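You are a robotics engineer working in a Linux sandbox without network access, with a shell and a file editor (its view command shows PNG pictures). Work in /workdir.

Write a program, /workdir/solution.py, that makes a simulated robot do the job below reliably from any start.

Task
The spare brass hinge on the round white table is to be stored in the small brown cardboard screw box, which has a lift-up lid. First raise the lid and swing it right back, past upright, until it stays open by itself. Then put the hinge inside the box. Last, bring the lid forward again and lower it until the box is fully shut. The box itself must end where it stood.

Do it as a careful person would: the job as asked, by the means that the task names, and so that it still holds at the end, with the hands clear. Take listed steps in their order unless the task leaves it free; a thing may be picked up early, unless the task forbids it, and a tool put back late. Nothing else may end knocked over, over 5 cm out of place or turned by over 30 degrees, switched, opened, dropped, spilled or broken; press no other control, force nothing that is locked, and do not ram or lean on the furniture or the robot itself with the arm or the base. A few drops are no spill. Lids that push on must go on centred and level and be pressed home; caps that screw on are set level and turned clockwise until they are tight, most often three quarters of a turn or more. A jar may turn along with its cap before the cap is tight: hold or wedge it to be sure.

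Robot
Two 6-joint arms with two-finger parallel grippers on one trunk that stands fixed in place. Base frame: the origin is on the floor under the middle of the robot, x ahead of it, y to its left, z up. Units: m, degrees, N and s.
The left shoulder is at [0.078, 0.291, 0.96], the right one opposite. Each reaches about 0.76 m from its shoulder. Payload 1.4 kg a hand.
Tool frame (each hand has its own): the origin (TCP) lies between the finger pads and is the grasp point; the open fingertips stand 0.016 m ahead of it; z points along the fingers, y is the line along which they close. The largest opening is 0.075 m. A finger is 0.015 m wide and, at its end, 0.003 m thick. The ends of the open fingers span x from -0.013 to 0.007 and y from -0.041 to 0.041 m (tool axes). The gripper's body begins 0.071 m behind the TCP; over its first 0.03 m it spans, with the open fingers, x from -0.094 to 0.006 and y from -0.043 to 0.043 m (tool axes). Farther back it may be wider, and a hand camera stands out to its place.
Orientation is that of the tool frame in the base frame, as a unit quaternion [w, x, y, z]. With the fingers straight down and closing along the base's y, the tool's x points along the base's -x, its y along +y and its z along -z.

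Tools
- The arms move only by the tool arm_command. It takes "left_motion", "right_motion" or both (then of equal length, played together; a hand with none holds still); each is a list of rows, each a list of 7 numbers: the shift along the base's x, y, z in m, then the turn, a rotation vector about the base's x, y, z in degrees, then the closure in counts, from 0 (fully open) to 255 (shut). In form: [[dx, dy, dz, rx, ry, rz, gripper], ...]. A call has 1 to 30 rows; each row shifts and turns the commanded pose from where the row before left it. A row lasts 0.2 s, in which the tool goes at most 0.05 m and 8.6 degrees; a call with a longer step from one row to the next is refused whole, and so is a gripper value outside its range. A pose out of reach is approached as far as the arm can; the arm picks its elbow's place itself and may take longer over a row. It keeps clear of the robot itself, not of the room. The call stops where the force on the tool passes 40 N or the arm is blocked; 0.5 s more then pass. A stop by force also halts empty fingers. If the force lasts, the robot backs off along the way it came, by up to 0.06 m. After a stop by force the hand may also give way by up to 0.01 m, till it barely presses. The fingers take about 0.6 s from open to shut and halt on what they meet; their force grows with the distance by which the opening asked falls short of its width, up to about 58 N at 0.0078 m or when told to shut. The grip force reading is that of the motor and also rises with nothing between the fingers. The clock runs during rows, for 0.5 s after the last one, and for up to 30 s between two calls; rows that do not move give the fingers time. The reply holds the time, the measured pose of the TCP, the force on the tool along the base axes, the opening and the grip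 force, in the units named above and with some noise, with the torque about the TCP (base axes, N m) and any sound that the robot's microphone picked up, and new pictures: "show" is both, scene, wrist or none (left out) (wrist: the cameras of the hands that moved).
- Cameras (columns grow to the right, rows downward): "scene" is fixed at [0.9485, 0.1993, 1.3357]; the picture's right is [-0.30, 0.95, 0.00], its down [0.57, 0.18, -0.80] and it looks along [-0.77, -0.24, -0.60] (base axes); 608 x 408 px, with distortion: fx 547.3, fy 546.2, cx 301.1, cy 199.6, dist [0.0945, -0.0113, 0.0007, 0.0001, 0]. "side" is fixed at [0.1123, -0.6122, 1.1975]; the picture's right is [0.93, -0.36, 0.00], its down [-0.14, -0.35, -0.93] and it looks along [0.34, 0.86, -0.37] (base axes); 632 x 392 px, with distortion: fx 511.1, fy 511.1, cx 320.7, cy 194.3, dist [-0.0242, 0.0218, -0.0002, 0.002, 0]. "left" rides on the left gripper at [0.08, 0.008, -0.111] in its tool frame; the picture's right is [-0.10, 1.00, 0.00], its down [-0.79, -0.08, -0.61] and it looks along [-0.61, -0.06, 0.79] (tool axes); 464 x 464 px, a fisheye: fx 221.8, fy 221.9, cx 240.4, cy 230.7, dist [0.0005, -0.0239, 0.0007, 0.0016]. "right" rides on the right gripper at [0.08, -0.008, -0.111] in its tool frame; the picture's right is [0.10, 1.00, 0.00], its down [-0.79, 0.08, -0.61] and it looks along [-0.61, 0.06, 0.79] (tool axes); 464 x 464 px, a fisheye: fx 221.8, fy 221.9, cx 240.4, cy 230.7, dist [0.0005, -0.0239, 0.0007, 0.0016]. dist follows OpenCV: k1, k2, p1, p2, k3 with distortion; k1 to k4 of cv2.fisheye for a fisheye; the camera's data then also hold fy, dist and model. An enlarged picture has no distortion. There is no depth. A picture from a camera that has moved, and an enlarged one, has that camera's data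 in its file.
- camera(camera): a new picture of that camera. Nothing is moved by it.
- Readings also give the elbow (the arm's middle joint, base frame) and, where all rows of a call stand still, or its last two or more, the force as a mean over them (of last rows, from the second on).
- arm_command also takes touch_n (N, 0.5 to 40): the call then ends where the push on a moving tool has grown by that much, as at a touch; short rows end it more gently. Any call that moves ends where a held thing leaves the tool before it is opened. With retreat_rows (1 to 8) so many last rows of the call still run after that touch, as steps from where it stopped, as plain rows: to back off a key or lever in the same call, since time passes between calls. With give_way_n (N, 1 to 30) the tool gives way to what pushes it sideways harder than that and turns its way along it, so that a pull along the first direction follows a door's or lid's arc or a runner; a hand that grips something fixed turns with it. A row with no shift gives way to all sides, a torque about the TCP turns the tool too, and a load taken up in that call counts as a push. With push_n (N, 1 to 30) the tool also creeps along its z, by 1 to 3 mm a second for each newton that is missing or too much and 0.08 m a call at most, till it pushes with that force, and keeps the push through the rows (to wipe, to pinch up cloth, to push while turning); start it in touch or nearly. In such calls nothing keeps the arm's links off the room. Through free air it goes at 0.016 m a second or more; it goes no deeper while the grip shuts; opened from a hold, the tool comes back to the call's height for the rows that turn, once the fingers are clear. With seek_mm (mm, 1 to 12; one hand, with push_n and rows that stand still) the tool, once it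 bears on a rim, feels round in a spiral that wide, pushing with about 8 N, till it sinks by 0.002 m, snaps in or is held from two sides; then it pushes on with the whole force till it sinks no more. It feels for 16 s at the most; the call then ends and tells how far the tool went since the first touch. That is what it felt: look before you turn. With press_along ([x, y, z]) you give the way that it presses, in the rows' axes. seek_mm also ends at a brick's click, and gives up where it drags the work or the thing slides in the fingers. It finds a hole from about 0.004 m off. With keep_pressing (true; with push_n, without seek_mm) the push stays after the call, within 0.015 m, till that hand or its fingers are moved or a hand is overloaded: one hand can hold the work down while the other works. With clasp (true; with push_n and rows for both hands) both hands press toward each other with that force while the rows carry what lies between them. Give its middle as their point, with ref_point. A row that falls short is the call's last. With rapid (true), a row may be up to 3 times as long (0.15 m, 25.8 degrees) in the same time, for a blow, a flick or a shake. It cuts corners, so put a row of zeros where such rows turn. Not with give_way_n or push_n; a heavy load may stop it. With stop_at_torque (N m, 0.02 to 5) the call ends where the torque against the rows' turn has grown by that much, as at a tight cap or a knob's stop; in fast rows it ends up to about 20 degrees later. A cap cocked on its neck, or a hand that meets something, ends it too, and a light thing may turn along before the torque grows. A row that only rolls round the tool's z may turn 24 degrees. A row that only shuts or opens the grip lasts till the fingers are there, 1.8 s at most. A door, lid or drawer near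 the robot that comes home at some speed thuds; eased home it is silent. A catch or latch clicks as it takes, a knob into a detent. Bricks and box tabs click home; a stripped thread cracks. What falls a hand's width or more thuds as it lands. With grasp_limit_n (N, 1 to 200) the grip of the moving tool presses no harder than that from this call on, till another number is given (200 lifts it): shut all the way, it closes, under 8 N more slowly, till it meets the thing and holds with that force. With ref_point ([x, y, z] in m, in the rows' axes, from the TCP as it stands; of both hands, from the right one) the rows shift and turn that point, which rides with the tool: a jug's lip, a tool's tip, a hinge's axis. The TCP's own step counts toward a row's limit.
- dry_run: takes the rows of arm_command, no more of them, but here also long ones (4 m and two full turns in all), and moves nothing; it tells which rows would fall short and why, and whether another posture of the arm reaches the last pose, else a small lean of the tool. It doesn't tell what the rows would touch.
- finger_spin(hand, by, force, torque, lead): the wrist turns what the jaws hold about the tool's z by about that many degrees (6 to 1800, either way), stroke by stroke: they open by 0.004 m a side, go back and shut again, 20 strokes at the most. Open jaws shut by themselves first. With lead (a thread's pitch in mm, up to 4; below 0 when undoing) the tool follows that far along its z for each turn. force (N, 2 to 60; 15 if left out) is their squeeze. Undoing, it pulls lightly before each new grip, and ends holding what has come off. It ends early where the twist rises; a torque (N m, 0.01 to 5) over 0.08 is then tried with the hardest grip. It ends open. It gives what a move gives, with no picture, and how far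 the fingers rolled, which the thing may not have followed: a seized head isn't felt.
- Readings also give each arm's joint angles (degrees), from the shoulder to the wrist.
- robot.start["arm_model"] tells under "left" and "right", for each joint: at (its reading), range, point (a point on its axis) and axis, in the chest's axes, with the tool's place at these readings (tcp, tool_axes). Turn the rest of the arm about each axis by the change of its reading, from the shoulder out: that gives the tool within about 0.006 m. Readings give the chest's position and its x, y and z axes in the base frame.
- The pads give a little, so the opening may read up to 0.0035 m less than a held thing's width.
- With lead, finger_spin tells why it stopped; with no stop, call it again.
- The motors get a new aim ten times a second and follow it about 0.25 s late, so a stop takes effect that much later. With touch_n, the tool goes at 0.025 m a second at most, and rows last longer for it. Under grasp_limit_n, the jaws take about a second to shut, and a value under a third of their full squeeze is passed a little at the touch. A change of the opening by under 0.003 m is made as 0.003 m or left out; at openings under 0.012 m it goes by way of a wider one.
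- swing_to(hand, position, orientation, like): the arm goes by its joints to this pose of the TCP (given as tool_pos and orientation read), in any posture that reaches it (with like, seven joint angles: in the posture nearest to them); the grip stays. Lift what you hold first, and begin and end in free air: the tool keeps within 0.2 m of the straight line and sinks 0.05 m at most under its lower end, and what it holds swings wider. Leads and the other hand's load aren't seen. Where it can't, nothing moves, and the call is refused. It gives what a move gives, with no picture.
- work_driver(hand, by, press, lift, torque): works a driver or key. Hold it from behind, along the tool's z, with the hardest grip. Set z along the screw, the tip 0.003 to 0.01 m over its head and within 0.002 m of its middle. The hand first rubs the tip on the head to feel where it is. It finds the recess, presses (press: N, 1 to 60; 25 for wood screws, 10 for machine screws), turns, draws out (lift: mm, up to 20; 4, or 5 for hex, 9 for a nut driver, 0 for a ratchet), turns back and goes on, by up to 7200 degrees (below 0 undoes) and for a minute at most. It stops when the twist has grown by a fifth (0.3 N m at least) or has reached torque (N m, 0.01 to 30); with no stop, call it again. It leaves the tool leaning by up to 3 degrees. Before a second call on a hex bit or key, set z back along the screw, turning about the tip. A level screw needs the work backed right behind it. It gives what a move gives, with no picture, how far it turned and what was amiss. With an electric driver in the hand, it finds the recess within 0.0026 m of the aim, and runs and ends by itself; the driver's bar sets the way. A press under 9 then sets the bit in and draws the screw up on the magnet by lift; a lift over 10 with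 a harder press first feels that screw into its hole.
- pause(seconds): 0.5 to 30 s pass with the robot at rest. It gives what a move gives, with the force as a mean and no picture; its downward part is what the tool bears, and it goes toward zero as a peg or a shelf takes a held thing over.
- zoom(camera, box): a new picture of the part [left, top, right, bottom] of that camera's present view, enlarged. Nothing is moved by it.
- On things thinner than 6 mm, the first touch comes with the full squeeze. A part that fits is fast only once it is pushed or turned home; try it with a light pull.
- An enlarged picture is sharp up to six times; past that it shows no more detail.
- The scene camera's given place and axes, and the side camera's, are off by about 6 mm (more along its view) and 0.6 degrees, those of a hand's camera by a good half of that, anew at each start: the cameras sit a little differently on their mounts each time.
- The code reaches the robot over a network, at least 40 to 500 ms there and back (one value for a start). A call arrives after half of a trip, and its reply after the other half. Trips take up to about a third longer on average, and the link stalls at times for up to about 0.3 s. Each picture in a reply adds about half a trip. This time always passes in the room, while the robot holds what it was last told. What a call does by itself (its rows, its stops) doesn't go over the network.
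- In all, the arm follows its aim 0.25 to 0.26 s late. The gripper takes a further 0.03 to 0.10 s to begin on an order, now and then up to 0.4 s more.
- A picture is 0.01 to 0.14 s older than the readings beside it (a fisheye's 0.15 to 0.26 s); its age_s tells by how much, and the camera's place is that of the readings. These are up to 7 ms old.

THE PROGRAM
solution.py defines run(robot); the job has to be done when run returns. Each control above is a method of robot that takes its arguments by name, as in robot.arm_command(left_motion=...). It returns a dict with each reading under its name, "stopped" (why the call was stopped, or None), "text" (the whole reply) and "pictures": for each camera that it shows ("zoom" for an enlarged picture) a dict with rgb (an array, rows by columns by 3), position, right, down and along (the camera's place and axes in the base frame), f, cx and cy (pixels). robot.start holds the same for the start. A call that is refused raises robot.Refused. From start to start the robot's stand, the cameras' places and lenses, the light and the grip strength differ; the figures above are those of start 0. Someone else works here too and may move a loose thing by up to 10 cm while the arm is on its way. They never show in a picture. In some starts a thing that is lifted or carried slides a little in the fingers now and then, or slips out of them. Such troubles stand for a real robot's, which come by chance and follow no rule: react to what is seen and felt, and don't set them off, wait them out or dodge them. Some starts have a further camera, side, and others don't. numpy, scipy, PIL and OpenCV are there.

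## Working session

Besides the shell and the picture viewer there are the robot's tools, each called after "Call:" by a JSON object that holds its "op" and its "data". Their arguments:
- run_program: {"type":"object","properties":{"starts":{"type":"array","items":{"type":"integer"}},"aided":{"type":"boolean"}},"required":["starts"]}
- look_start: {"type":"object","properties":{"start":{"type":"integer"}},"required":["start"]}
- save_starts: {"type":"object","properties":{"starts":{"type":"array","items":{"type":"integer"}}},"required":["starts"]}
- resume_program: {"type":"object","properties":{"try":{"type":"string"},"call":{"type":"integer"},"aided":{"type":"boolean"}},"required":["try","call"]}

Start 0 reads:
time_s: 0.0
left_tool_pos: [0.2889, 0.1662, 1.0015]
left_orientation: [-0.003, -0.001, 1.0, -0.002]
left_wrist_force: [0.8, -0.8, -0.6]
left_torque: [0.02, 0.0, 0.0]
left_finger_gap: 0.075
left_grasp_force: 0.1
left_joint angles: [25.9, 7.2, 0.0, 92.1, 80.8, 89.7, 26.0]
left_elbow: [0.108, 0.277, 1.222]
right_tool_pos: [0.2517, -0.1028, 1.0157]
right_orientation: [0.0, -0.001, 1.0, 0.004]
right_wrist_force: [0.2, -1.0, 0.1]
right_torque: [0.0, 0.01, 0.03]
right_finger_gap: 0.075
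right_grasp_force: 0.1
right_joint angles: [39.7, 7.9, 0.0, 88.1, 83.8, 89.6, 39.6]
right_elbow: [0.103, -0.2638, 1.2219]
chest position: [-0.0, 0.0001, 0.9599]
chest axes: [[1.0, 0.0004, 0.0], [-0.0004, 1.0, 0.0], [0.0, 0.0, 1.0]]
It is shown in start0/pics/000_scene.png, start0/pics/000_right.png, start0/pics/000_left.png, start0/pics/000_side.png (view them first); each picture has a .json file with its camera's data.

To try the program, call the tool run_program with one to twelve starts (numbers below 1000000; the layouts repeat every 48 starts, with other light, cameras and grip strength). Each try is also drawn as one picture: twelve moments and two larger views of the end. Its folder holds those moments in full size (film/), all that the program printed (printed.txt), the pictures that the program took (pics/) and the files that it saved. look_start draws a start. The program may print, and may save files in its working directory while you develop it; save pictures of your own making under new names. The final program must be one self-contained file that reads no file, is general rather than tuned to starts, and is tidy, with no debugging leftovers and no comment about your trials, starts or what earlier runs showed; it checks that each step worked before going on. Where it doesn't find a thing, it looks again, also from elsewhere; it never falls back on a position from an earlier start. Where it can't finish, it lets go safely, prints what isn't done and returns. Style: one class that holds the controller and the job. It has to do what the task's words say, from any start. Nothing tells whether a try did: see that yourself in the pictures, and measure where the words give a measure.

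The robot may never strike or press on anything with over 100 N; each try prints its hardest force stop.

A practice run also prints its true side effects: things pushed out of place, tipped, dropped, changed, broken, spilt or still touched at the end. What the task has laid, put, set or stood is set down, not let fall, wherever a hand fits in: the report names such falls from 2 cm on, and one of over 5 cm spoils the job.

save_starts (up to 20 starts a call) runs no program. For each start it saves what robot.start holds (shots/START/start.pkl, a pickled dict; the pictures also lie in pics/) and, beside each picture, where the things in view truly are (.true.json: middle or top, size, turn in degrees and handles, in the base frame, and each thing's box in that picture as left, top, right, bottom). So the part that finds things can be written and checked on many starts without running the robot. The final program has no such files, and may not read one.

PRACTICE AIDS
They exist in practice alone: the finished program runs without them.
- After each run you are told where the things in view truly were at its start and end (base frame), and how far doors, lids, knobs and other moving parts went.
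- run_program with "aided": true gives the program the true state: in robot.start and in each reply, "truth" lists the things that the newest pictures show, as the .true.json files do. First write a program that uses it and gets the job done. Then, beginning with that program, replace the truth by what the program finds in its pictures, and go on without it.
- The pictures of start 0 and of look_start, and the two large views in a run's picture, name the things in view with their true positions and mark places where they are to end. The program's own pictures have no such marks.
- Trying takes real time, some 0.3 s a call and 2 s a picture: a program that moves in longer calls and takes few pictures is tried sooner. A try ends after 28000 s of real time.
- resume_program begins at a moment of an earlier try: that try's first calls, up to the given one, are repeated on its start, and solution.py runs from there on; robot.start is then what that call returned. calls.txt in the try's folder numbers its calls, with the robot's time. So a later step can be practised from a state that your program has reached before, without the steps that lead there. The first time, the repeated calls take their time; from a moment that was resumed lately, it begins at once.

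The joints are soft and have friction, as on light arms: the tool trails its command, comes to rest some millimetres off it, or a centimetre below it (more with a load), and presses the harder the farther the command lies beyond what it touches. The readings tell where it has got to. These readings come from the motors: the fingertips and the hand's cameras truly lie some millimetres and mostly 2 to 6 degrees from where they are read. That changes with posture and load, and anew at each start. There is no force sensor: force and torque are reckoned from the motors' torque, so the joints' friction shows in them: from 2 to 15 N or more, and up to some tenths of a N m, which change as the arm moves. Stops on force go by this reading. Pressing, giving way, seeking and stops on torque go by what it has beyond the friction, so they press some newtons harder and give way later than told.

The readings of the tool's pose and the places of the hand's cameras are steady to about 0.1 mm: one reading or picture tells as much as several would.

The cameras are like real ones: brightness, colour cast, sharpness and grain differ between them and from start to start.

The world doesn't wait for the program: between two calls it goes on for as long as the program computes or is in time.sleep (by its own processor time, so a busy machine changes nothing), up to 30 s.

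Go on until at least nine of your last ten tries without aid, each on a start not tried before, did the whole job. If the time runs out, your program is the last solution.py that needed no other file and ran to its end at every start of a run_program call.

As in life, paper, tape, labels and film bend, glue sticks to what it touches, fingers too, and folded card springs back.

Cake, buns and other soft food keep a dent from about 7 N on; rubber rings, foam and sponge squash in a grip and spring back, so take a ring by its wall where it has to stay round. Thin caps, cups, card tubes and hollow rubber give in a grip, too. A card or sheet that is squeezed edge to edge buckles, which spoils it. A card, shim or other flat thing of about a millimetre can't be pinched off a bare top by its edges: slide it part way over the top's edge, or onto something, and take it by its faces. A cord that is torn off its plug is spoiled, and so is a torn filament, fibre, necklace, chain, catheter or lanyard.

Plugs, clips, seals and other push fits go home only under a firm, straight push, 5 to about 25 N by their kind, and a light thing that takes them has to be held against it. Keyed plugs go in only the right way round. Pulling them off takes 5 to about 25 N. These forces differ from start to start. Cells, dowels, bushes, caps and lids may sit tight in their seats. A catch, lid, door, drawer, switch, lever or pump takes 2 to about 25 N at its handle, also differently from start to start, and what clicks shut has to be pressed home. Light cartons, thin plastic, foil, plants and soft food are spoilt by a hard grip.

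```bash
cd /workdir; ls -laR . | head -60; cat start0/pics/*.json; nproc; free -g; python3 -c "import cv2, scipy, numpy; print(cv2.__version__, scipy.__version__, numpy.__version__)"; pip list 2>/dev/null
```

```text
.:
total 16
drwxr-xr-x  4 agent agent 4096 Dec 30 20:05 .
drwxr-xr-x 22 root  root  4096 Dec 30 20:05 ..
drwxr-xr-x  2 agent agent 4096 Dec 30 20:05 pics
drwxr-xr-x  3 agent agent 4096 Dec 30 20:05 start0

./pics:
total 8
drwxr-xr-x 2 agent agent 4096 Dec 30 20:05 .
drwxr-xr-x 4 agent agent 4096 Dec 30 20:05 ..

./start0:
total 12
drwxr-xr-x 3 agent agent 4096 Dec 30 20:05 .
drwxr-xr-x 4 agent agent 4096 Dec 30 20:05 ..
drwxr-xr-x 2 agent agent 4096 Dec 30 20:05 pics

./start0/pics:
total 1224
drwxr-xr-x 2 agent agent   4096 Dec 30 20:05 .
drwxr-xr-x 3 agent agent   4096 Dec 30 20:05 ..
-rw-r--r-- 1 agent agent    274 Jan  1  1970 000_left.json
-rw-r--r-- 1 agent agent 301336 Jan  1  1970 000_left.png
-rw-r--r-- 1 agent agent    275 Jan  1  1970 000_right.json
-rw-r--r-- 1 agent agent 265812 Jan  1  1970 000_right.png
-rw-r--r-- 1 agent agent    276 Jan  1  1970 000_scene.json
-rw-r--r-- 1 agent agent 341234 Jan  1  1970 000_scene.png
-rw-r--r-- 1 agent agent    275 Jan  1  1970 000_side.json
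-rw-r--r-- 1 agent agent 311522 Jan  1  1970 000_side.png
{"position": [0.209, 0.1741, 1.1112], "right": [0.0965, 0.9953, -0.0075], "down": [0.7905, -0.072, 0.6082], "along": [0.6048, -0.0646, -0.7938], "f": 221.8, "cx": 240.4, "cy": 230.7, "fy": 221.9, "dist": [0.0005, -0.0239, 0.0007, 0.0016], "model": "fisheye", "age_s": 0.177}{"position": [0.1698, -0.1112, 1.1259], "right": [-0.0999, 0.9949, 0.0064], "down": [0.7879, 0.0752, 0.6111], "along": [0.6075, 0.0661, -0.7916], "f": 221.8, "cx": 240.4, "cy": 230.7, "fy": 221.9, "dist": [0.0005, -0.0239, 0.0007, 0.0016], "model": "fisheye", "age_s": 0.192}{"position": [0.9485, 0.1993, 1.3357], "right": [-0.3021, 0.9533, 0.0], "down": [0.5677, 0.1799, -0.8033], "along": [-0.7658, -0.2427, -0.5955], "f": 547.3, "cx": 301.1, "cy": 199.6, "fy": 546.2, "dist": [0.0945, -0.0113, 0.0007, 0.0001, 0], "model": "radial", "age_s": 0.066}{"position": [0.1123, -0.6122, 1.1975], "right": [0.9311, -0.3648, 0.0], "down": [-0.1358, -0.3465, -0.9282], "along": [0.3386, 0.8642, -0.3722], "f": 511.1, "cx": 320.7, "cy": 194.3, "fy": 511.1, "dist": [-0.0242, 0.0218, -0.0002, 0.002, 0], "model": "radial", "age_s": 0.1}2
               total        used        free      shared  buff/cache   available
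Mem:               3           0           3           0           0           3
Swap:              0           0           0
4.12.0 1.16.1 2.3.5
```

View /workdir/start0/pics/000_scene.png

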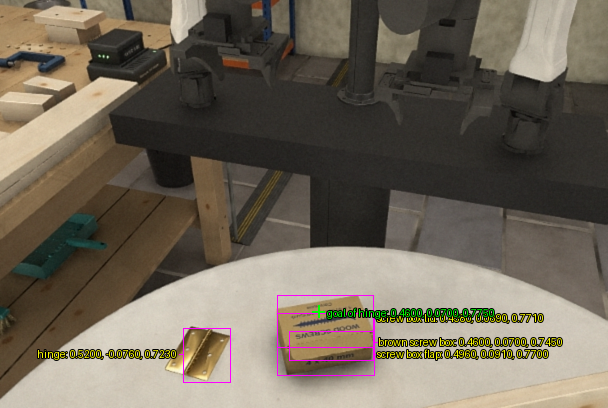

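View /workdir/start0/pics/000_right.png

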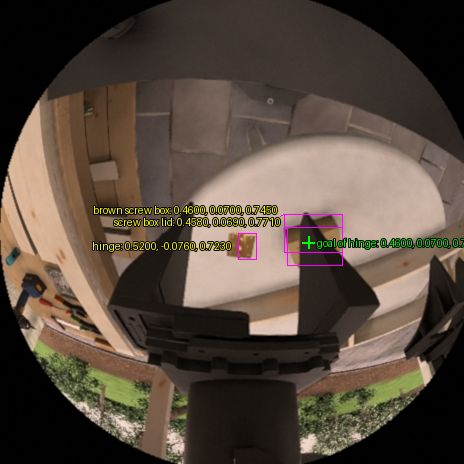

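View /workdir/start0/pics/000_left.png

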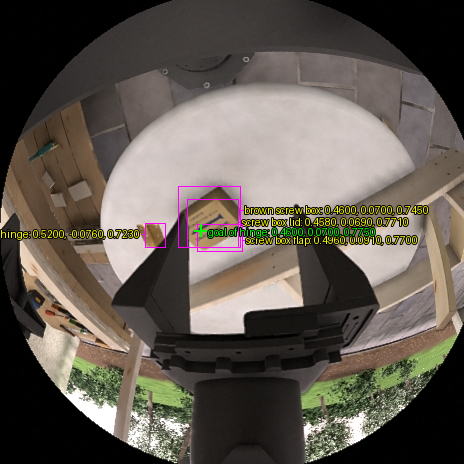

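View /workdir/start0/pics/000_side.png

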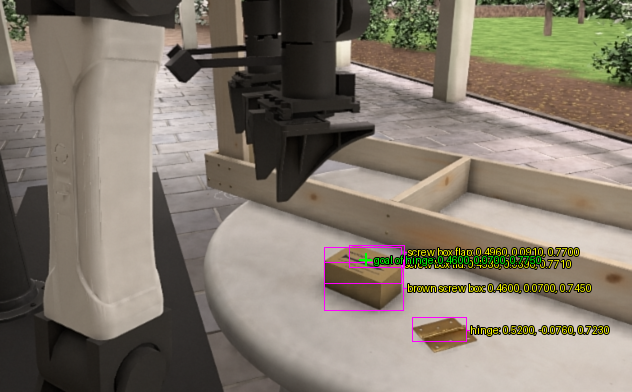

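Call:
{"op": "save_starts", "data": {"starts": [0,1,2,3,4,5,6,7,8,9,10,11,12,13,14,15,16,17,18,19]}}

```text
shots/0: start.pkl, pics/000_scene.true.json, pics/000_right.true.json, pics/000_left.true.json, pics/000_side.true.json
shots/1: start.pkl, pics/000_scene.true.json, pics/000_right.true.json, pics/000_left.true.json, pics/000_side.true.json
shots/2: start.pkl, pics/000_scene.true.json, pics/000_right.true.json, pics/000_left.true.json, pics/000_side.true.json
shots/3: start.pkl, pics/000_scene.true.json, pics/000_right.true.json, pics/000_left.true.json, pics/000_side.true.json
shots/4: start.pkl, pics/000_scene.true.json, pics/000_right.true.json, pics/000_left.true.json, pics/000_side.true.json
shots/5: start.pkl, pics/000_scene.true.json, pics/000_right.true.json, pics/000_left.true.json, pics/000_side.true.json
shots/6: start.pkl, pics/000_scene.true.json, pics/000_right.true.json, pics/000_left.true.json, pics/000_side.true.json
shots/7: start.pkl, pics/000_scene.true.json, pics/000_right.true.json, pics/000_left.true.json, pics/000_side.true.json
shots/8: start.pkl, pics/000_scene.true.json, pics/000_right.true.json, pics/000_left.true.json, pics/000_side.true.json
shots/9: start.pkl, pics/000_scene.true.json, pics/000_right.true.json, pics/000_left.true.json, pics/000_side.true.json
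shots/10: start.pkl, pics/000_scene.true.json, pics/000_right.true.json, pics/000_left.true.json, pics/000_side.true.json
shots/11: start.pkl, pics/000_scene.true.json, pics/000_right.true.json, pics/000_left.true.json, pics/000_side.true.json
shots/12: start.pkl, pics/000_scene.true.json, pics/000_right.true.json, pics/000_left.true.json, pics/000_side.true.json
shots/13: start.pkl, pics/000_scene.true.json, pics/000_right.true.json, pics/000_left.true.json, pics/000_side.true.json
shots/14: start.pkl, pics/000_scene.true.json, pics/000_right.true.json, pics/000_left.true.json, pics/000_side.true.json
shots/15: start.pkl, pics/000_scene.true.json, pics/000_right.true.json, pics/000_left.true.json, pics/000_side.true.json
shots/16: start.pkl, pics/000_scene.true.json, pics/000_right.true.json, pics/000_left.true.json, pics/000_side.true.json
shots/17: start.pkl, pics/000_scene.true.json, pics/000_right.true.json, pics/000_left.true.json, pics/000_side.true.json
shots/18: start.pkl, pics/000_scene.true.json, pics/000_right.true.json, pics/000_left.true.json, pics/000_side.true.json
shots/19: start.pkl, pics/000_scene.true.json, pics/000_right.true.json, pics/000_left.true.json, pics/000_side.true.json
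```

```bash
cd /workdir; ls shots/0 shots/0/pics; cat shots/0/pics/000_scene.true.json; echo; python3 -c "
import pickle
s=pickle.load(open('shots/0/start.pkl','rb'))
for k,v in s.items():
    if k=='pictures':
        for c,p in v.items(): print(c,{a:(b if a!='rgb' else b.shape) for a,b in p.items()})
    else: print(k,repr(v))
"
```

```text
shots/0:
pics
start.pkl

shots/0/pics:
000_left.json
000_left.png
000_left.true.json
000_right.json
000_right.png
000_right.true.json
000_scene.json
000_scene.png
000_scene.true.json
000_side.json
000_side.png
000_side.true.json
{"time_s": 0.0, "things": [{"name": "screw box lid", "centre": [0.458, 0.069, 0.771], "handles": [[0.486, 0.085, 0.771]], "moves": "turns", "axis": [0.5, -0.87, 0.0], "pivot": [0.43, 0.053, 0.771], "now": -0.0, "shut_open": [0.0, 150.0], "box": [277, 295, 373, 347]}, {"name": "hinge", "centre": [0.52, -0.076, 0.723], "size": [0.034, 0.076, 0.007], "yaw": 90.0, "tilt": 0, "foot_top_z": [0.72, 0.727], "box": [183, 328, 230, 382]}, {"name": "brown screw box", "centre": [0.46, 0.07, 0.745], "size": [0.116, 0.07, 0.05], "yaw": 120.0, "tilt": 0, "foot_top_z": [0.72, 0.77], "box": [277, 313, 374, 375]}, {"name": "screw box flap", "centre": [0.496, 0.091, 0.77], "handles": [[0.506, 0.097, 0.769]], "moves": "turns", "axis": [-0.5, 0.87, 0.0], "pivot": [0.486, 0.085, 0.771], "now": 4.0, "shut_open": [90.0, 0.0], "box": [289, 331, 373, 360]}]}
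stopped None
text 'time_s: 0.0\nleft_tool_pos: [0.2889, 0.1662, 1.0015]\nleft_orientation: [-0.003, -0.001, 1.0, -0.002]\nleft_wrist_force: [0.8, -0.8, -0.6]\nleft_torque: [0.02, 0.0, 0.0]\nleft_finger_gap: 0.075\nleft_grasp_force: 0.1\nleft_joint angles: [25.9, 7.2, 0.0, 92.1, 80.8, 89.7, 26.0]\nleft_elbow: [0.108, 0.277, 1.222]\nright_tool_pos: [0.2517, -0.1028, 1.0157]\nright_orientation: [0.0, -0.001, 1.0, 0.004]\nright_wrist_force: [0.2, -1.0, 0.1]\nright_torque: [0.0, 0.01, 0.03]\nright_finger_gap: 0.075\nright_grasp_force: 0.1\nright_joint angles: [39.7, 7.9, 0.0, 88.1, 83.8, 89.6, 39.6]\nright_elbow: [0.103, -0.2638, 1.2219]\nchest position: [-0.0, 0.0001, 0.9599]\nchest axes: [[1.0, 0.0004, 0.0], [-0.0004, 1.0, 0.0], [0.0, 0.0, 1.0]]'
time_s 0.0
left_tool_pos [0.2889, 0.1662, 1.0015]
left_orientation [-0.003, -0.001, 1.0, -0.002]
left_wrist_force [0.8, -0.8, -0.6]
left_torque [0.02, 0.0, 0.0]
left_finger_gap 0.075
left_grasp_force 0.1
left_joint angles [25.9, 7.2, 0.0, 92.1, 80.8, 89.7, 26.0]
left_elbow [0.108, 0.277, 1.222]
right_tool_pos [0.2517, -0.1028, 1.0157]
right_orientation [0.0, -0.001, 1.0, 0.004]
right_wrist_force [0.2, -1.0, 0.1]
right_torque [0.0, 0.01, 0.03]
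right_finger_gap 0.075
right_grasp_force 0.1
right_joint angles [39.7, 7.9, 0.0, 88.1, 83.8, 89.6, 39.6]
right_elbow [0.103, -0.2638, 1.2219]
chest position [-0.0, 0.0001, 0.9599]
chest axes [[1.0, 0.0004, 0.0], [-0.0004, 1.0, 0.0], [0.0, 0.0, 1.0]]
scene {'position': array([0.9485, 0.1993, 1.3357]), 'right': array([-0.3021,  0.9533,  0.    ]), 'down': array([ 0.5677,  0.1799, -0.8033]), 'along': array([-0.7658, -0.2427, -0.5955]), 'f': 547.3, 'cx': 301.1, 'cy': 199.6, 'fy': 546.2, 'dist': array([ 0.0945, -0.0113,  0.0007,  0.0001,  0.    ]), 'model': 'radial', 'age_s': 0.066, 'rgb': (408, 608, 3)}
right {'position': array([ 0.1698, -0.1112,  1.1259]), 'right': array([-0.0999,  0.9949,  0.0064]), 'down': array([0.7879, 0.0752, 0.6111]), 'along': array([ 0.6075,  0.0661, -0.7916]), 'f': 221.8, 'cx': 240.4, 'cy': 230.7, 'fy': 221.9, 'dist': array([ 0.0005, -0.0239,  0.0007,  0.0016]), 'model': 'fisheye', 'age_s': 0.192, 'rgb': (464, 464, 3)}
left {'position': array([0.209 , 0.1741, 1.1112]), 'right': array([ 0.0965,  0.9953, -0.0075]), 'down': array([ 0.7905, -0.072 ,  0.6082]), 'along': array([ 0.6048, -0.0646, -0.7938]), 'f': 221.8, 'cx': 240.4, 'cy': 230.7, 'fy': 221.9, 'dist': array([ 0.0005, -0.0239,  0.0007,  0.0016]), 'model': 'fisheye', 'age_s': 0.177, 'rgb': (464, 464, 3)}
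side {'position': array([ 0.1123, -0.6122,  1.1975]), 'right': array([ 0.9311, -0.3648,  0.    ]), 'down': array([-0.1358, -0.3465, -0.9282]), 'along': array([ 0.3386,  0.8642, -0.3722]), 'f': 511.1, 'cx': 320.7, 'cy': 194.3, 'fy': 511.1, 'dist': array([-0.0242,  0.0218, -0.0002,  0.002 ,  0.    ]), 'model': 'radial', 'age_s': 0.1, 'rgb': (392, 632, 3)}
arm_model {'left': {'at': [25.93, 7.18, 0.0, 92.12, 80.81, 89.66, 25.98], 'range': [[-148.0, 173.0], [-88.0, 118.0], [0.0, 0.0], [2.0, 175.0], [-88.0, 88.0], [2.0, 178.0], [-118.0, 118.0]], 'point': [[0.06, 0.3, -0.0409], [0.078, 0.2912, 0.0], [0.078, 0.2912, 0.0], [0.1077, 0.2768, 0.2619], [0.3338, 0.1668, 0.2815], [0.3692, 0.1497, 0.2075], [0.3336, 0.1668, 0.1722]], 'axis': [[0.0, 0.0, -1.0], [0.4372, 0.8994, 0.0], [0.0, 0.0, 0.0], [0.4372, 0.8994, 0.0], [0.4372, 0.8994, 0.0], [0.8994, -0.4372, -0.002], [0.0044, 0.0045, 1.0]], 'slides': [False, False, False, False, False, False, False], 'tcp': [0.289, 0.1661, 0.0414], 'tool_axes': [[-1.0, -0.001, 0.0044], [-0.001, 1.0, -0.0045], [-0.0044, -0.0045, -1.0]]}, 'right': {'at': [39.7, 7.85, 0.0, 88.07, 83.78, 89.61, 39.57], 'range': [[-148.0, 173.0], [-88.0, 118.0], [0.0, 0.0], [2.0, 175.0], [-88.0, 88.0], [2.0, 178.0], [-118.0, 118.0]], 'point': [[0.06, -0.3, -0.0409], [0.0754, -0.2872, 0.0], [0.0754, -0.2872, 0.0], [0.1031, -0.2642, 0.2615], [0.2954, -0.1045, 0.2959], [0.3261, -0.0791, 0.2221], [0.2957, -0.104, 0.1866]], 'axis': [[0.0, 0.0, 1.0], [-0.6388, 0.7694, 0.0], [0.0, 0.0, 0.0], [-0.6388, 0.7694, 0.0], [-0.6388, 0.7694, 0.0], [-0.7694, -0.6387, -0.0052], [-0.0004, 0.0086, -1.0]], 'slides': [False, False, False, False, False, False, False], 'tcp': [0.2516, -0.103, 0.0557], 'tool_axes': [[-1.0, -0.0022, 0.0004], [-0.0022, 1.0, 0.0086], [-0.0004, 0.0086, -1.0]]}}
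```

Call:
{"op": "save_starts", "data": {"starts": [20,21,22,23,24,25,26,27,28,29,30,31,32,33,34,35,36,37,38,39]}}

```text
shots/20: start.pkl, pics/000_scene.true.json, pics/000_right.true.json, pics/000_left.true.json, pics/000_side.true.json
shots/21: start.pkl, pics/000_scene.true.json, pics/000_right.true.json, pics/000_left.true.json, pics/000_side.true.json
shots/22: start.pkl, pics/000_scene.true.json, pics/000_right.true.json, pics/000_left.true.json, pics/000_side.true.json
shots/23: start.pkl, pics/000_scene.true.json, pics/000_right.true.json, pics/000_left.true.json, pics/000_side.true.json
shots/24: start.pkl, pics/000_scene.true.json, pics/000_right.true.json, pics/000_left.true.json, pics/000_side.true.json
shots/25: start.pkl, pics/000_scene.true.json, pics/000_right.true.json, pics/000_left.true.json, pics/000_side.true.json
shots/26: start.pkl, pics/000_scene.true.json, pics/000_right.true.json, pics/000_left.true.json, pics/000_side.true.json
shots/27: start.pkl, pics/000_scene.true.json, pics/000_right.true.json, pics/000_left.true.json, pics/000_side.true.json
shots/28: start.pkl, pics/000_scene.true.json, pics/000_right.true.json, pics/000_left.true.json, pics/000_side.true.json
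shots/29: start.pkl, pics/000_scene.true.json, pics/000_right.true.json, pics/000_left.true.json, pics/000_side.true.json
shots/30: start.pkl, pics/000_scene.true.json, pics/000_right.true.json, pics/000_left.true.json, pics/000_side.true.json
shots/31: start.pkl, pics/000_scene.true.json, pics/000_right.true.json, pics/000_left.true.json, pics/000_side.true.json
shots/32: start.pkl, pics/000_scene.true.json, pics/000_right.true.json, pics/000_left.true.json, pics/000_side.true.json
shots/33: start.pkl, pics/000_scene.true.json, pics/000_right.true.json, pics/000_left.true.json, pics/000_side.true.json
shots/34: start.pkl, pics/000_scene.true.json, pics/000_right.true.json, pics/000_left.true.json, pics/000_side.true.json
shots/35: start.pkl, pics/000_scene.true.json, pics/000_right.true.json, pics/000_left.true.json, pics/000_side.true.json
shots/36: start.pkl, pics/000_scene.true.json, pics/000_right.true.json, pics/000_left.true.json, pics/000_side.true.json
shots/37: start.pkl, pics/000_scene.true.json, pics/000_right.true.json, pics/000_left.true.json, pics/000_side.true.json
shots/38: start.pkl, pics/000_scene.true.json, pics/000_right.true.json, pics/000_left.true.json, pics/000_side.true.json
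shots/39: start.pkl, pics/000_scene.true.json, pics/000_right.true.json, pics/000_left.true.json, pics/000_side.true.json
```

Call:
{"op": "save_starts", "data": {"starts": [40,41,42,43,44,45,46,47,48,49,50,51,52,53,54,55,56,57,58,59]}}

```text
shots/40: start.pkl, pics/000_scene.true.json, pics/000_right.true.json, pics/000_left.true.json, pics/000_side.true.json
shots/41: start.pkl, pics/000_scene.true.json, pics/000_right.true.json, pics/000_left.true.json, pics/000_side.true.json
shots/42: start.pkl, pics/000_scene.true.json, pics/000_right.true.json, pics/000_left.true.json, pics/000_side.true.json
shots/43: start.pkl, pics/000_scene.true.json, pics/000_right.true.json, pics/000_left.true.json, pics/000_side.true.json
shots/44: start.pkl, pics/000_scene.true.json, pics/000_right.true.json, pics/000_left.true.json, pics/000_side.true.json
shots/45: start.pkl, pics/000_scene.true.json, pics/000_right.true.json, pics/000_left.true.json, pics/000_side.true.json
shots/46: start.pkl, pics/000_scene.true.json, pics/000_right.true.json, pics/000_left.true.json, pics/000_side.true.json
shots/47: start.pkl, pics/000_scene.true.json, pics/000_right.true.json, pics/000_left.true.json, pics/000_side.true.json
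shots/48: start.pkl, pics/000_scene.true.json, pics/000_right.true.json, pics/000_left.true.json, pics/000_side.true.json
shots/49: start.pkl, pics/000_scene.true.json, pics/000_right.true.json, pics/000_left.true.json, pics/000_side.true.json
shots/50: start.pkl, pics/000_scene.true.json, pics/000_right.true.json, pics/000_left.true.json, pics/000_side.true.json
shots/51: start.pkl, pics/000_scene.true.json, pics/000_right.true.json, pics/000_left.true.json, pics/000_side.true.json
shots/52: start.pkl, pics/000_scene.true.json, pics/000_right.true.json, pics/000_left.true.json, pics/000_side.true.json
shots/53: start.pkl, pics/000_scene.true.json, pics/000_right.true.json, pics/000_left.true.json, pics/000_side.true.json
shots/54: start.pkl, pics/000_scene.true.json, pics/000_right.true.json, pics/000_left.true.json, pics/000_side.true.json
shots/55: start.pkl, pics/000_scene.true.json, pics/000_right.true.json, pics/000_left.true.json, pics/000_side.true.json
shots/56: start.pkl, pics/000_scene.true.json, pics/000_right.true.json, pics/000_left.true.json, pics/000_side.true.json
shots/57: start.pkl, pics/000_scene.true.json, pics/000_right.true.json, pics/000_left.true.json, pics/000_side.true.json
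shots/58: start.pkl, pics/000_scene.true.json, pics/000_right.true.json, pics/000_left.true.json, pics/000_side.true.json
shots/59: start.pkl, pics/000_scene.true.json, pics/000_right.true.json, pics/000_left.true.json, pics/000_side.true.json
```

```bash
cd /workdir; mkdir -p dev; cat > dev/tab.py <<'E'
import json,pickle,glob,numpy as np
for i in range(60):
    T={}
    for f in glob.glob(f'shots/{i}/pics/*.true.json'):
        for t in json.load(open(f))['things']: T[t['name']]=t
    s=pickle.load(open(f'shots/{i}/start.pkl','rb'))
    b=T['brown screw box'];h=T['hinge'];l=T['screw box lid'];f=T['screw box flap']
    fr=np.array(f['pivot'])-l['pivot']
    print(i,'box',b['centre'],b['size'],b['yaw'],'front %.0f L %.3f'%(np.degrees(np.arctan2(fr[1],fr[0])),np.linalg.norm(fr)),'flap',f['now'],'%.3f'%np.linalg.norm(np.array(f['handles'][0])-f['pivot']),f['shut_open'],l['now'],l['shut_open'],'| h',h['centre'],h['size'],h['yaw'],[k for k in T if k not in('brown screw box','hinge','screw box lid','screw box flap')], 'side' in s['pictures'])
E
python3 dev/tab.py
```

```text
0 box [0.46, 0.07, 0.745] [0.116, 0.07, 0.05] 120.0 front 30 L 0.064 flap 4.0 0.023 [90.0, 0.0] -0.0 [0.0, 150.0] | h [0.52, -0.076, 0.723] [0.034, 0.076, 0.007] 90.0 [] True
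1 box [0.375, -0.205, 0.745] [0.116, 0.07, 0.05] 75.0 front -15 L 0.065 flap 4.0 0.023 [90.0, 0.0] -0.0 [0.0, 150.0] | h [0.314, -0.351, 0.723] [0.034, 0.076, 0.007] 45.0 [] True
2 box [0.36, 0.02, 0.745] [0.116, 0.07, 0.05] 120.0 front 30 L 0.064 flap 4.0 0.023 [90.0, 0.0] -0.0 [0.0, 150.0] | h [0.42, -0.126, 0.723] [0.034, 0.076, 0.007] 90.0 [] True
3 box [0.41, 0.07, 0.745] [0.116, 0.07, 0.05] 120.0 front 30 L 0.064 flap 4.0 0.023 [90.0, 0.0] -0.0 [0.0, 150.0] | h [0.47, -0.076, 0.723] [0.034, 0.076, 0.007] 90.0 [] True
4 box [0.46, 0.07, 0.745] [0.116, 0.07, 0.05] 120.0 front 30 L 0.064 flap 4.0 0.023 [90.0, 0.0] -0.0 [0.0, 150.0] | h [0.52, -0.076, 0.723] [0.034, 0.076, 0.007] 90.0 [] True
5 box [0.375, -0.205, 0.745] [0.116, 0.07, 0.05] 75.0 front -15 L 0.065 flap 4.0 0.023 [90.0, 0.0] -0.0 [0.0, 150.0] | h [0.314, -0.351, 0.723] [0.034, 0.076, 0.007] 45.0 ['long rail'] True
6 box [0.36, 0.02, 0.745] [0.116, 0.07, 0.05] 120.0 front 30 L 0.064 flap 4.0 0.023 [90.0, 0.0] -0.0 [0.0, 150.0] | h [0.42, -0.126, 0.723] [0.034, 0.076, 0.007] 90.0 ['mud kitchen frame'] True
7 box [0.41, 0.07, 0.745] [0.116, 0.07, 0.05] 120.0 front 30 L 0.064 flap 4.0 0.023 [90.0, 0.0] -0.0 [0.0, 150.0] | h [0.47, -0.076, 0.723] [0.034, 0.076, 0.007] 90.0 [] True
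8 box [0.46, 0.07, 0.745] [0.116, 0.07, 0.05] 120.0 front 30 L 0.064 flap 4.0 0.023 [90.0, 0.0] -0.0 [0.0, 150.0] | h [0.52, -0.076, 0.723] [0.034, 0.076, 0.007] 90.0 [] True
9 box [0.375, -0.205, 0.745] [0.116, 0.07, 0.05] 75.0 front -15 L 0.065 flap 4.0 0.023 [90.0, 0.0] -0.0 [0.0, 150.0] | h [0.314, -0.351, 0.723] [0.034, 0.076, 0.007] 45.0 [] True
10 box [0.36, 0.02, 0.745] [0.116, 0.07, 0.05] 120.0 front 30 L 0.064 flap 4.0 0.023 [90.0, 0.0] -0.0 [0.0, 150.0] | h [0.42, -0.126, 0.723] [0.034, 0.076, 0.007] 90.0 ['mud kitchen frame'] True
11 box [0.41, 0.07, 0.745] [0.116, 0.07, 0.05] 120.0 front 30 L 0.064 flap 4.0 0.023 [90.0, 0.0] -0.0 [0.0, 150.0] | h [0.47, -0.076, 0.723] [0.034, 0.076, 0.007] 90.0 [] True
12 box [0.46, 0.07, 0.745] [0.116, 0.07, 0.05] 120.0 front 30 L 0.064 flap 4.0 0.023 [90.0, 0.0] -0.0 [0.0, 150.0] | h [0.52, -0.076, 0.723] [0.034, 0.076, 0.007] 90.0 [] True
13 box [0.375, -0.205, 0.745] [0.116, 0.07, 0.05] 75.0 front -15 L 0.065 flap 4.0 0.023 [90.0, 0.0] -0.0 [0.0, 150.0] | h [0.314, -0.351, 0.723] [0.034, 0.076, 0.007] 45.0 [] True
14 box [0.36, 0.02, 0.745] [0.116, 0.07, 0.05] 120.0 front 30 L 0.064 flap 4.0 0.023 [90.0, 0.0] -0.0 [0.0, 150.0] | h [0.42, -0.126, 0.723] [0.034, 0.076, 0.007] 90.0 [] True
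15 box [0.41, 0.07, 0.745] [0.116, 0.07, 0.05] 120.0 front 30 L 0.064 flap 4.0 0.023 [90.0, 0.0] -0.0 [0.0, 150.0] | h [0.47, -0.076, 0.723] [0.034, 0.076, 0.007] 90.0 [] True
16 box [0.46, 0.07, 0.745] [0.116, 0.07, 0.05] 120.0 front 30 L 0.064 flap 4.0 0.023 [90.0, 0.0] -0.0 [0.0, 150.0] | h [0.52, -0.076, 0.723] [0.034, 0.076, 0.007] 90.0 [] True
17 box [0.375, -0.205, 0.745] [0.116, 0.07, 0.05] 75.0 front -15 L 0.065 flap 4.0 0.023 [90.0, 0.0] -0.0 [0.0, 150.0] | h [0.314, -0.351, 0.723] [0.034, 0.076, 0.007] 45.0 [] True
18 box [0.36, 0.02, 0.745] [0.116, 0.07, 0.05] 120.0 front 30 L 0.064 flap 4.0 0.023 [90.0, 0.0] -0.0 [0.0, 150.0] | h [0.42, -0.126, 0.723] [0.034, 0.076, 0.007] 90.0 ['mud kitchen frame'] True
19 box [0.41, 0.07, 0.745] [0.116, 0.07, 0.05] 120.0 front 30 L 0.064 flap 4.0 0.023 [90.0, 0.0] -0.0 [0.0, 150.0] | h [0.47, -0.076, 0.723] [0.034, 0.076, 0.007] 90.0 ['mud kitchen frame'] True
20 box [0.46, 0.07, 0.745] [0.116, 0.07, 0.05] 120.0 front 30 L 0.064 flap 4.0 0.023 [90.0, 0.0] -0.0 [0.0, 150.0] | h [0.52, -0.076, 0.723] [0.034, 0.076, 0.007] 90.0 [] True
21 box [0.375, -0.205, 0.745] [0.116, 0.07, 0.05] 75.0 front -15 L 0.065 flap 4.0 0.023 [90.0, 0.0] -0.0 [0.0, 150.0] | h [0.314, -0.351, 0.723] [0.034, 0.076, 0.007] 45.0 ['long rail'] True
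22 box [0.36, 0.02, 0.745] [0.116, 0.07, 0.05] 120.0 front 30 L 0.064 flap 4.0 0.023 [90.0, 0.0] -0.0 [0.0, 150.0] | h [0.42, -0.126, 0.723] [0.034, 0.076, 0.007] 90.0 [] True
23 box [0.41, 0.07, 0.745] [0.116, 0.07, 0.05] 120.0 front 30 L 0.064 flap 4.0 0.023 [90.0, 0.0] -0.0 [0.0, 150.0] | h [0.47, -0.076, 0.723] [0.034, 0.076, 0.007] 90.0 [] True
24 box [0.375, -0.205, 0.745] [0.116, 0.07, 0.05] 75.0 front -15 L 0.065 flap 4.0 0.023 [90.0, 0.0] -0.0 [0.0, 150.0] | h [0.314, -0.351, 0.723] [0.034, 0.076, 0.007] 45.0 [] True
25 box [0.36, 0.02, 0.745] [0.116, 0.07, 0.05] 120.0 front 30 L 0.064 flap 4.0 0.023 [90.0, 0.0] -0.0 [0.0, 150.0] | h [0.42, -0.126, 0.723] [0.034, 0.076, 0.007] 90.0 ['mud kitchen frame'] True
26 box [0.41, 0.07, 0.745] [0.116, 0.07, 0.05] 120.0 front 30 L 0.064 flap 4.0 0.023 [90.0, 0.0] -0.0 [0.0, 150.0] | h [0.47, -0.076, 0.723] [0.034, 0.076, 0.007] 90.0 [] True
27 box [0.375, -0.205, 0.745] [0.116, 0.07, 0.05] 75.0 front -15 L 0.065 flap 4.0 0.023 [90.0, 0.0] -0.0 [0.0, 150.0] | h [0.314, -0.351, 0.723] [0.034, 0.076, 0.007] 45.0 [] True
28 box [0.36, 0.02, 0.745] [0.116, 0.07, 0.05] 120.0 front 30 L 0.064 flap 4.0 0.023 [90.0, 0.0] -0.0 [0.0, 150.0] | h [0.42, -0.126, 0.723] [0.034, 0.076, 0.007] 90.0 ['long rail'] True
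29 box [0.41, 0.07, 0.745] [0.116, 0.07, 0.05] 120.0 front 30 L 0.064 flap 4.0 0.023 [90.0, 0.0] -0.0 [0.0, 150.0] | h [0.47, -0.076, 0.723] [0.034, 0.076, 0.007] 90.0 ['mud kitchen frame'] True
30 box [0.375, -0.205, 0.745] [0.116, 0.07, 0.05] 75.0 front -15 L 0.065 flap 4.0 0.023 [90.0, 0.0] -0.0 [0.0, 150.0] | h [0.314, -0.351, 0.723] [0.034, 0.076, 0.007] 45.0 [] True
31 box [0.36, 0.02, 0.745] [0.116, 0.07, 0.05] 120.0 front 30 L 0.064 flap 4.0 0.023 [90.0, 0.0] -0.0 [0.0, 150.0] | h [0.42, -0.126, 0.723] [0.034, 0.076, 0.007] 90.0 ['mud kitchen frame'] True
32 box [0.41, 0.07, 0.745] [0.116, 0.07, 0.05] 120.0 front 30 L 0.064 flap 4.0 0.023 [90.0, 0.0] -0.0 [0.0, 150.0] | h [0.47, -0.076, 0.723] [0.034, 0.076, 0.007] 90.0 [] True
33 box [0.375, -0.205, 0.745] [0.116, 0.07, 0.05] 75.0 front -15 L 0.065 flap 4.0 0.023 [90.0, 0.0] -0.0 [0.0, 150.0] | h [0.314, -0.351, 0.723] [0.034, 0.076, 0.007] 45.0 [] True
34 box [0.36, 0.02, 0.745] [0.116, 0.07, 0.05] 120.0 front 30 L 0.064 flap 4.0 0.023 [90.0, 0.0] -0.0 [0.0, 150.0] | h [0.42, -0.126, 0.723] [0.034, 0.076, 0.007] 90.0 ['mud kitchen frame'] True
35 box [0.41, 0.07, 0.745] [0.116, 0.07, 0.05] 120.0 front 30 L 0.064 flap 4.0 0.023 [90.0, 0.0] -0.0 [0.0, 150.0] | h [0.47, -0.076, 0.723] [0.034, 0.076, 0.007] 90.0 [] True
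36 box [0.375, -0.205, 0.745] [0.116, 0.07, 0.05] 75.0 front -15 L 0.065 flap 4.0 0.023 [90.0, 0.0] -0.0 [0.0, 150.0] | h [0.314, -0.351, 0.723] [0.034, 0.076, 0.007] 45.0 [] True
37 box [0.36, 0.02, 0.745] [0.116, 0.07, 0.05] 120.0 front 30 L 0.064 flap 4.0 0.023 [90.0, 0.0] -0.0 [0.0, 150.0] | h [0.42, -0.126, 0.723] [0.034, 0.076, 0.007] 90.0 ['long rail'] True
38 box [0.41, 0.07, 0.745] [0.116, 0.07, 0.05] 120.0 front 30 L 0.064 flap 4.0 0.023 [90.0, 0.0] -0.0 [0.0, 150.0] | h [0.47, -0.076, 0.723] [0.034, 0.076, 0.007] 90.0 [] True
39 box [0.375, -0.205, 0.745] [0.116, 0.07, 0.05] 75.0 front -15 L 0.065 flap 4.0 0.023 [90.0, 0.0] -0.0 [0.0, 150.0] | h [0.314, -0.351, 0.723] [0.034, 0.076, 0.007] 45.0 [] True
40 box [0.36, 0.02, 0.745] [0.116, 0.07, 0.05] 120.0 front 30 L 0.064 flap 4.0 0.023 [90.0, 0.0] -0.0 [0.0, 150.0] | h [0.42, -0.126, 0.723] [0.034, 0.076, 0.007] 90.0 [] True
41 box [0.41, 0.07, 0.745] [0.116, 0.07, 0.05] 120.0 front 30 L 0.064 flap 4.0 0.023 [90.0, 0.0] -0.0 [0.0, 150.0] | h [0.47, -0.076, 0.723] [0.034, 0.076, 0.007] 90.0 [] True
42 box [0.41, 0.07, 0.745] [0.116, 0.07, 0.05] 120.0 front 30 L 0.064 flap 4.0 0.023 [90.0, 0.0] -0.0 [0.0, 150.0] | h [0.47, -0.076, 0.723] [0.034, 0.076, 0.007] 90.0 [] True
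43 box [0.41, 0.07, 0.745] [0.116, 0.07, 0.05] 120.0 front 30 L 0.064 flap 4.0 0.023 [90.0, 0.0] -0.0 [0.0, 150.0] | h [0.47, -0.076, 0.723] [0.034, 0.076, 0.007] 90.0 [] True
44 box [0.41, 0.07, 0.745] [0.116, 0.07, 0.05] 120.0 front 30 L 0.064 flap 4.0 0.023 [90.0, 0.0] -0.0 [0.0, 150.0] | h [0.47, -0.076, 0.723] [0.034, 0.076, 0.007] 90.0 [] True
45 box [0.41, 0.07, 0.745] [0.116, 0.07, 0.05] 120.0 front 30 L 0.064 flap 4.0 0.023 [90.0, 0.0] -0.0 [0.0, 150.0] | h [0.47, -0.076, 0.723] [0.034, 0.076, 0.007] 90.0 [] True
46 box [0.41, 0.07, 0.745] [0.116, 0.07, 0.05] 120.0 front 30 L 0.064 flap 4.0 0.023 [90.0, 0.0] -0.0 [0.0, 150.0] | h [0.47, -0.076, 0.723] [0.034, 0.076, 0.007] 90.0 [] True
47 box [0.41, 0.07, 0.745] [0.116, 0.07, 0.05] 120.0 front 30 L 0.064 flap 4.0 0.023 [90.0, 0.0] -0.0 [0.0, 150.0] | h [0.47, -0.076, 0.723] [0.034, 0.076, 0.007] 90.0 [] True
48 box [0.46, 0.07, 0.745] [0.116, 0.07, 0.05] 120.0 front 30 L 0.064 flap 4.0 0.023 [90.0, 0.0] -0.0 [0.0, 150.0] | h [0.52, -0.076, 0.723] [0.034, 0.076, 0.007] 90.0 [] True
49 box [0.375, -0.205, 0.745] [0.116, 0.07, 0.05] 75.0 front -15 L 0.065 flap 4.0 0.023 [90.0, 0.0] -0.0 [0.0, 150.0] | h [0.314, -0.351, 0.723] [0.034, 0.076, 0.007] 45.0 [] True
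50 box [0.36, 0.02, 0.745] [0.116, 0.07, 0.05] 120.0 front 30 L 0.064 flap 4.0 0.023 [90.0, 0.0] -0.0 [0.0, 150.0] | h [0.42, -0.126, 0.723] [0.034, 0.076, 0.007] 90.0 [] True
51 box [0.41, 0.07, 0.745] [0.116, 0.07, 0.05] 120.0 front 30 L 0.064 flap 4.0 0.023 [90.0, 0.0] -0.0 [0.0, 150.0] | h [0.47, -0.076, 0.723] [0.034, 0.076, 0.007] 90.0 [] True
52 box [0.46, 0.07, 0.745] [0.116, 0.07, 0.05] 120.0 front 30 L 0.064 flap 4.0 0.023 [90.0, 0.0] -0.0 [0.0, 150.0] | h [0.52, -0.076, 0.723] [0.034, 0.076, 0.007] 90.0 [] True
53 box [0.375, -0.205, 0.745] [0.116, 0.07, 0.05] 75.0 front -15 L 0.065 flap 4.0 0.023 [90.0, 0.0] -0.0 [0.0, 150.0] | h [0.314, -0.351, 0.723] [0.034, 0.076, 0.007] 45.0 [] True
54 box [0.36, 0.02, 0.745] [0.116, 0.07, 0.05] 120.0 front 30 L 0.064 flap 4.0 0.023 [90.0, 0.0] -0.0 [0.0, 150.0] | h [0.42, -0.126, 0.723] [0.034, 0.076, 0.007] 90.0 ['mud kitchen frame'] True
55 box [0.41, 0.07, 0.745] [0.116, 0.07, 0.05] 120.0 front 30 L 0.064 flap 4.0 0.023 [90.0, 0.0] -0.0 [0.0, 150.0] | h [0.47, -0.076, 0.723] [0.034, 0.076, 0.007] 90.0 [] True
56 box [0.46, 0.07, 0.745] [0.116, 0.07, 0.05] 120.0 front 30 L 0.064 flap 4.0 0.023 [90.0, 0.0] -0.0 [0.0, 150.0] | h [0.52, -0.076, 0.723] [0.034, 0.076, 0.007] 90.0 [] True
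57 box [0.375, -0.205, 0.745] [0.116, 0.07, 0.05] 75.0 front -15 L 0.065 flap 4.0 0.023 [90.0, 0.0] -0.0 [0.0, 150.0] | h [0.314, -0.351, 0.723] [0.034, 0.076, 0.007] 45.0 ['long rail'] True
58 box [0.36, 0.02, 0.745] [0.116, 0.07, 0.05] 120.0 front 30 L 0.064 flap 4.0 0.023 [90.0, 0.0] -0.0 [0.0, 150.0] | h [0.42, -0.126, 0.723] [0.034, 0.076, 0.007] 90.0 [] True
59 box [0.41, 0.07, 0.745] [0.116, 0.07, 0.05] 120.0 front 30 L 0.064 flap 4.0 0.023 [90.0, 0.0] -0.0 [0.0, 150.0] | h [0.47, -0.076, 0.723] [0.034, 0.076, 0.007] 90.0 [] True
```

```bash
cd /workdir; cat > dev/mont.py <<'E'
import cv2,numpy as np,sys
def mont(files,cols,out,scale=1,labels=None):
    ims=[cv2.imread(f) if isinstance(f,str) else f for f in files]
    h=max(i.shape[0] for i in ims);w=max(i.shape[1] for i in ims)
    rows=(len(ims)+cols-1)//cols
    M=np.zeros((rows*h,cols*w,3),np.uint8)
    for k,i in enumerate(ims):
        i=i.copy()
        if labels: cv2.putText(i,str(labels[k]),(5,25),0,0.8,(0,0,255),2)
        M[k//cols*h:k//cols*h+i.shape[0],k%cols*w:k%cols*w+i.shape[1]]=i
    if scale!=1: M=cv2.resize(M,None,fx=scale,fy=scale,interpolation=cv2.INTER_AREA)
    cv2.imwrite(out,M)
E
python3 -c "
import sys; sys.path.insert(0,'dev')
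from mont import mont
mont([f'shots/{i}/pics/000_scene.png' for i in range(12)],3,'pics/m0.png',1,list(range(12)))
mont([f'shots/{i}/pics/000_scene.png' for i in range(12,32)],4,'pics/m1.png',0.75,list(range(12,32)))
"
```

```text
(no output)
```

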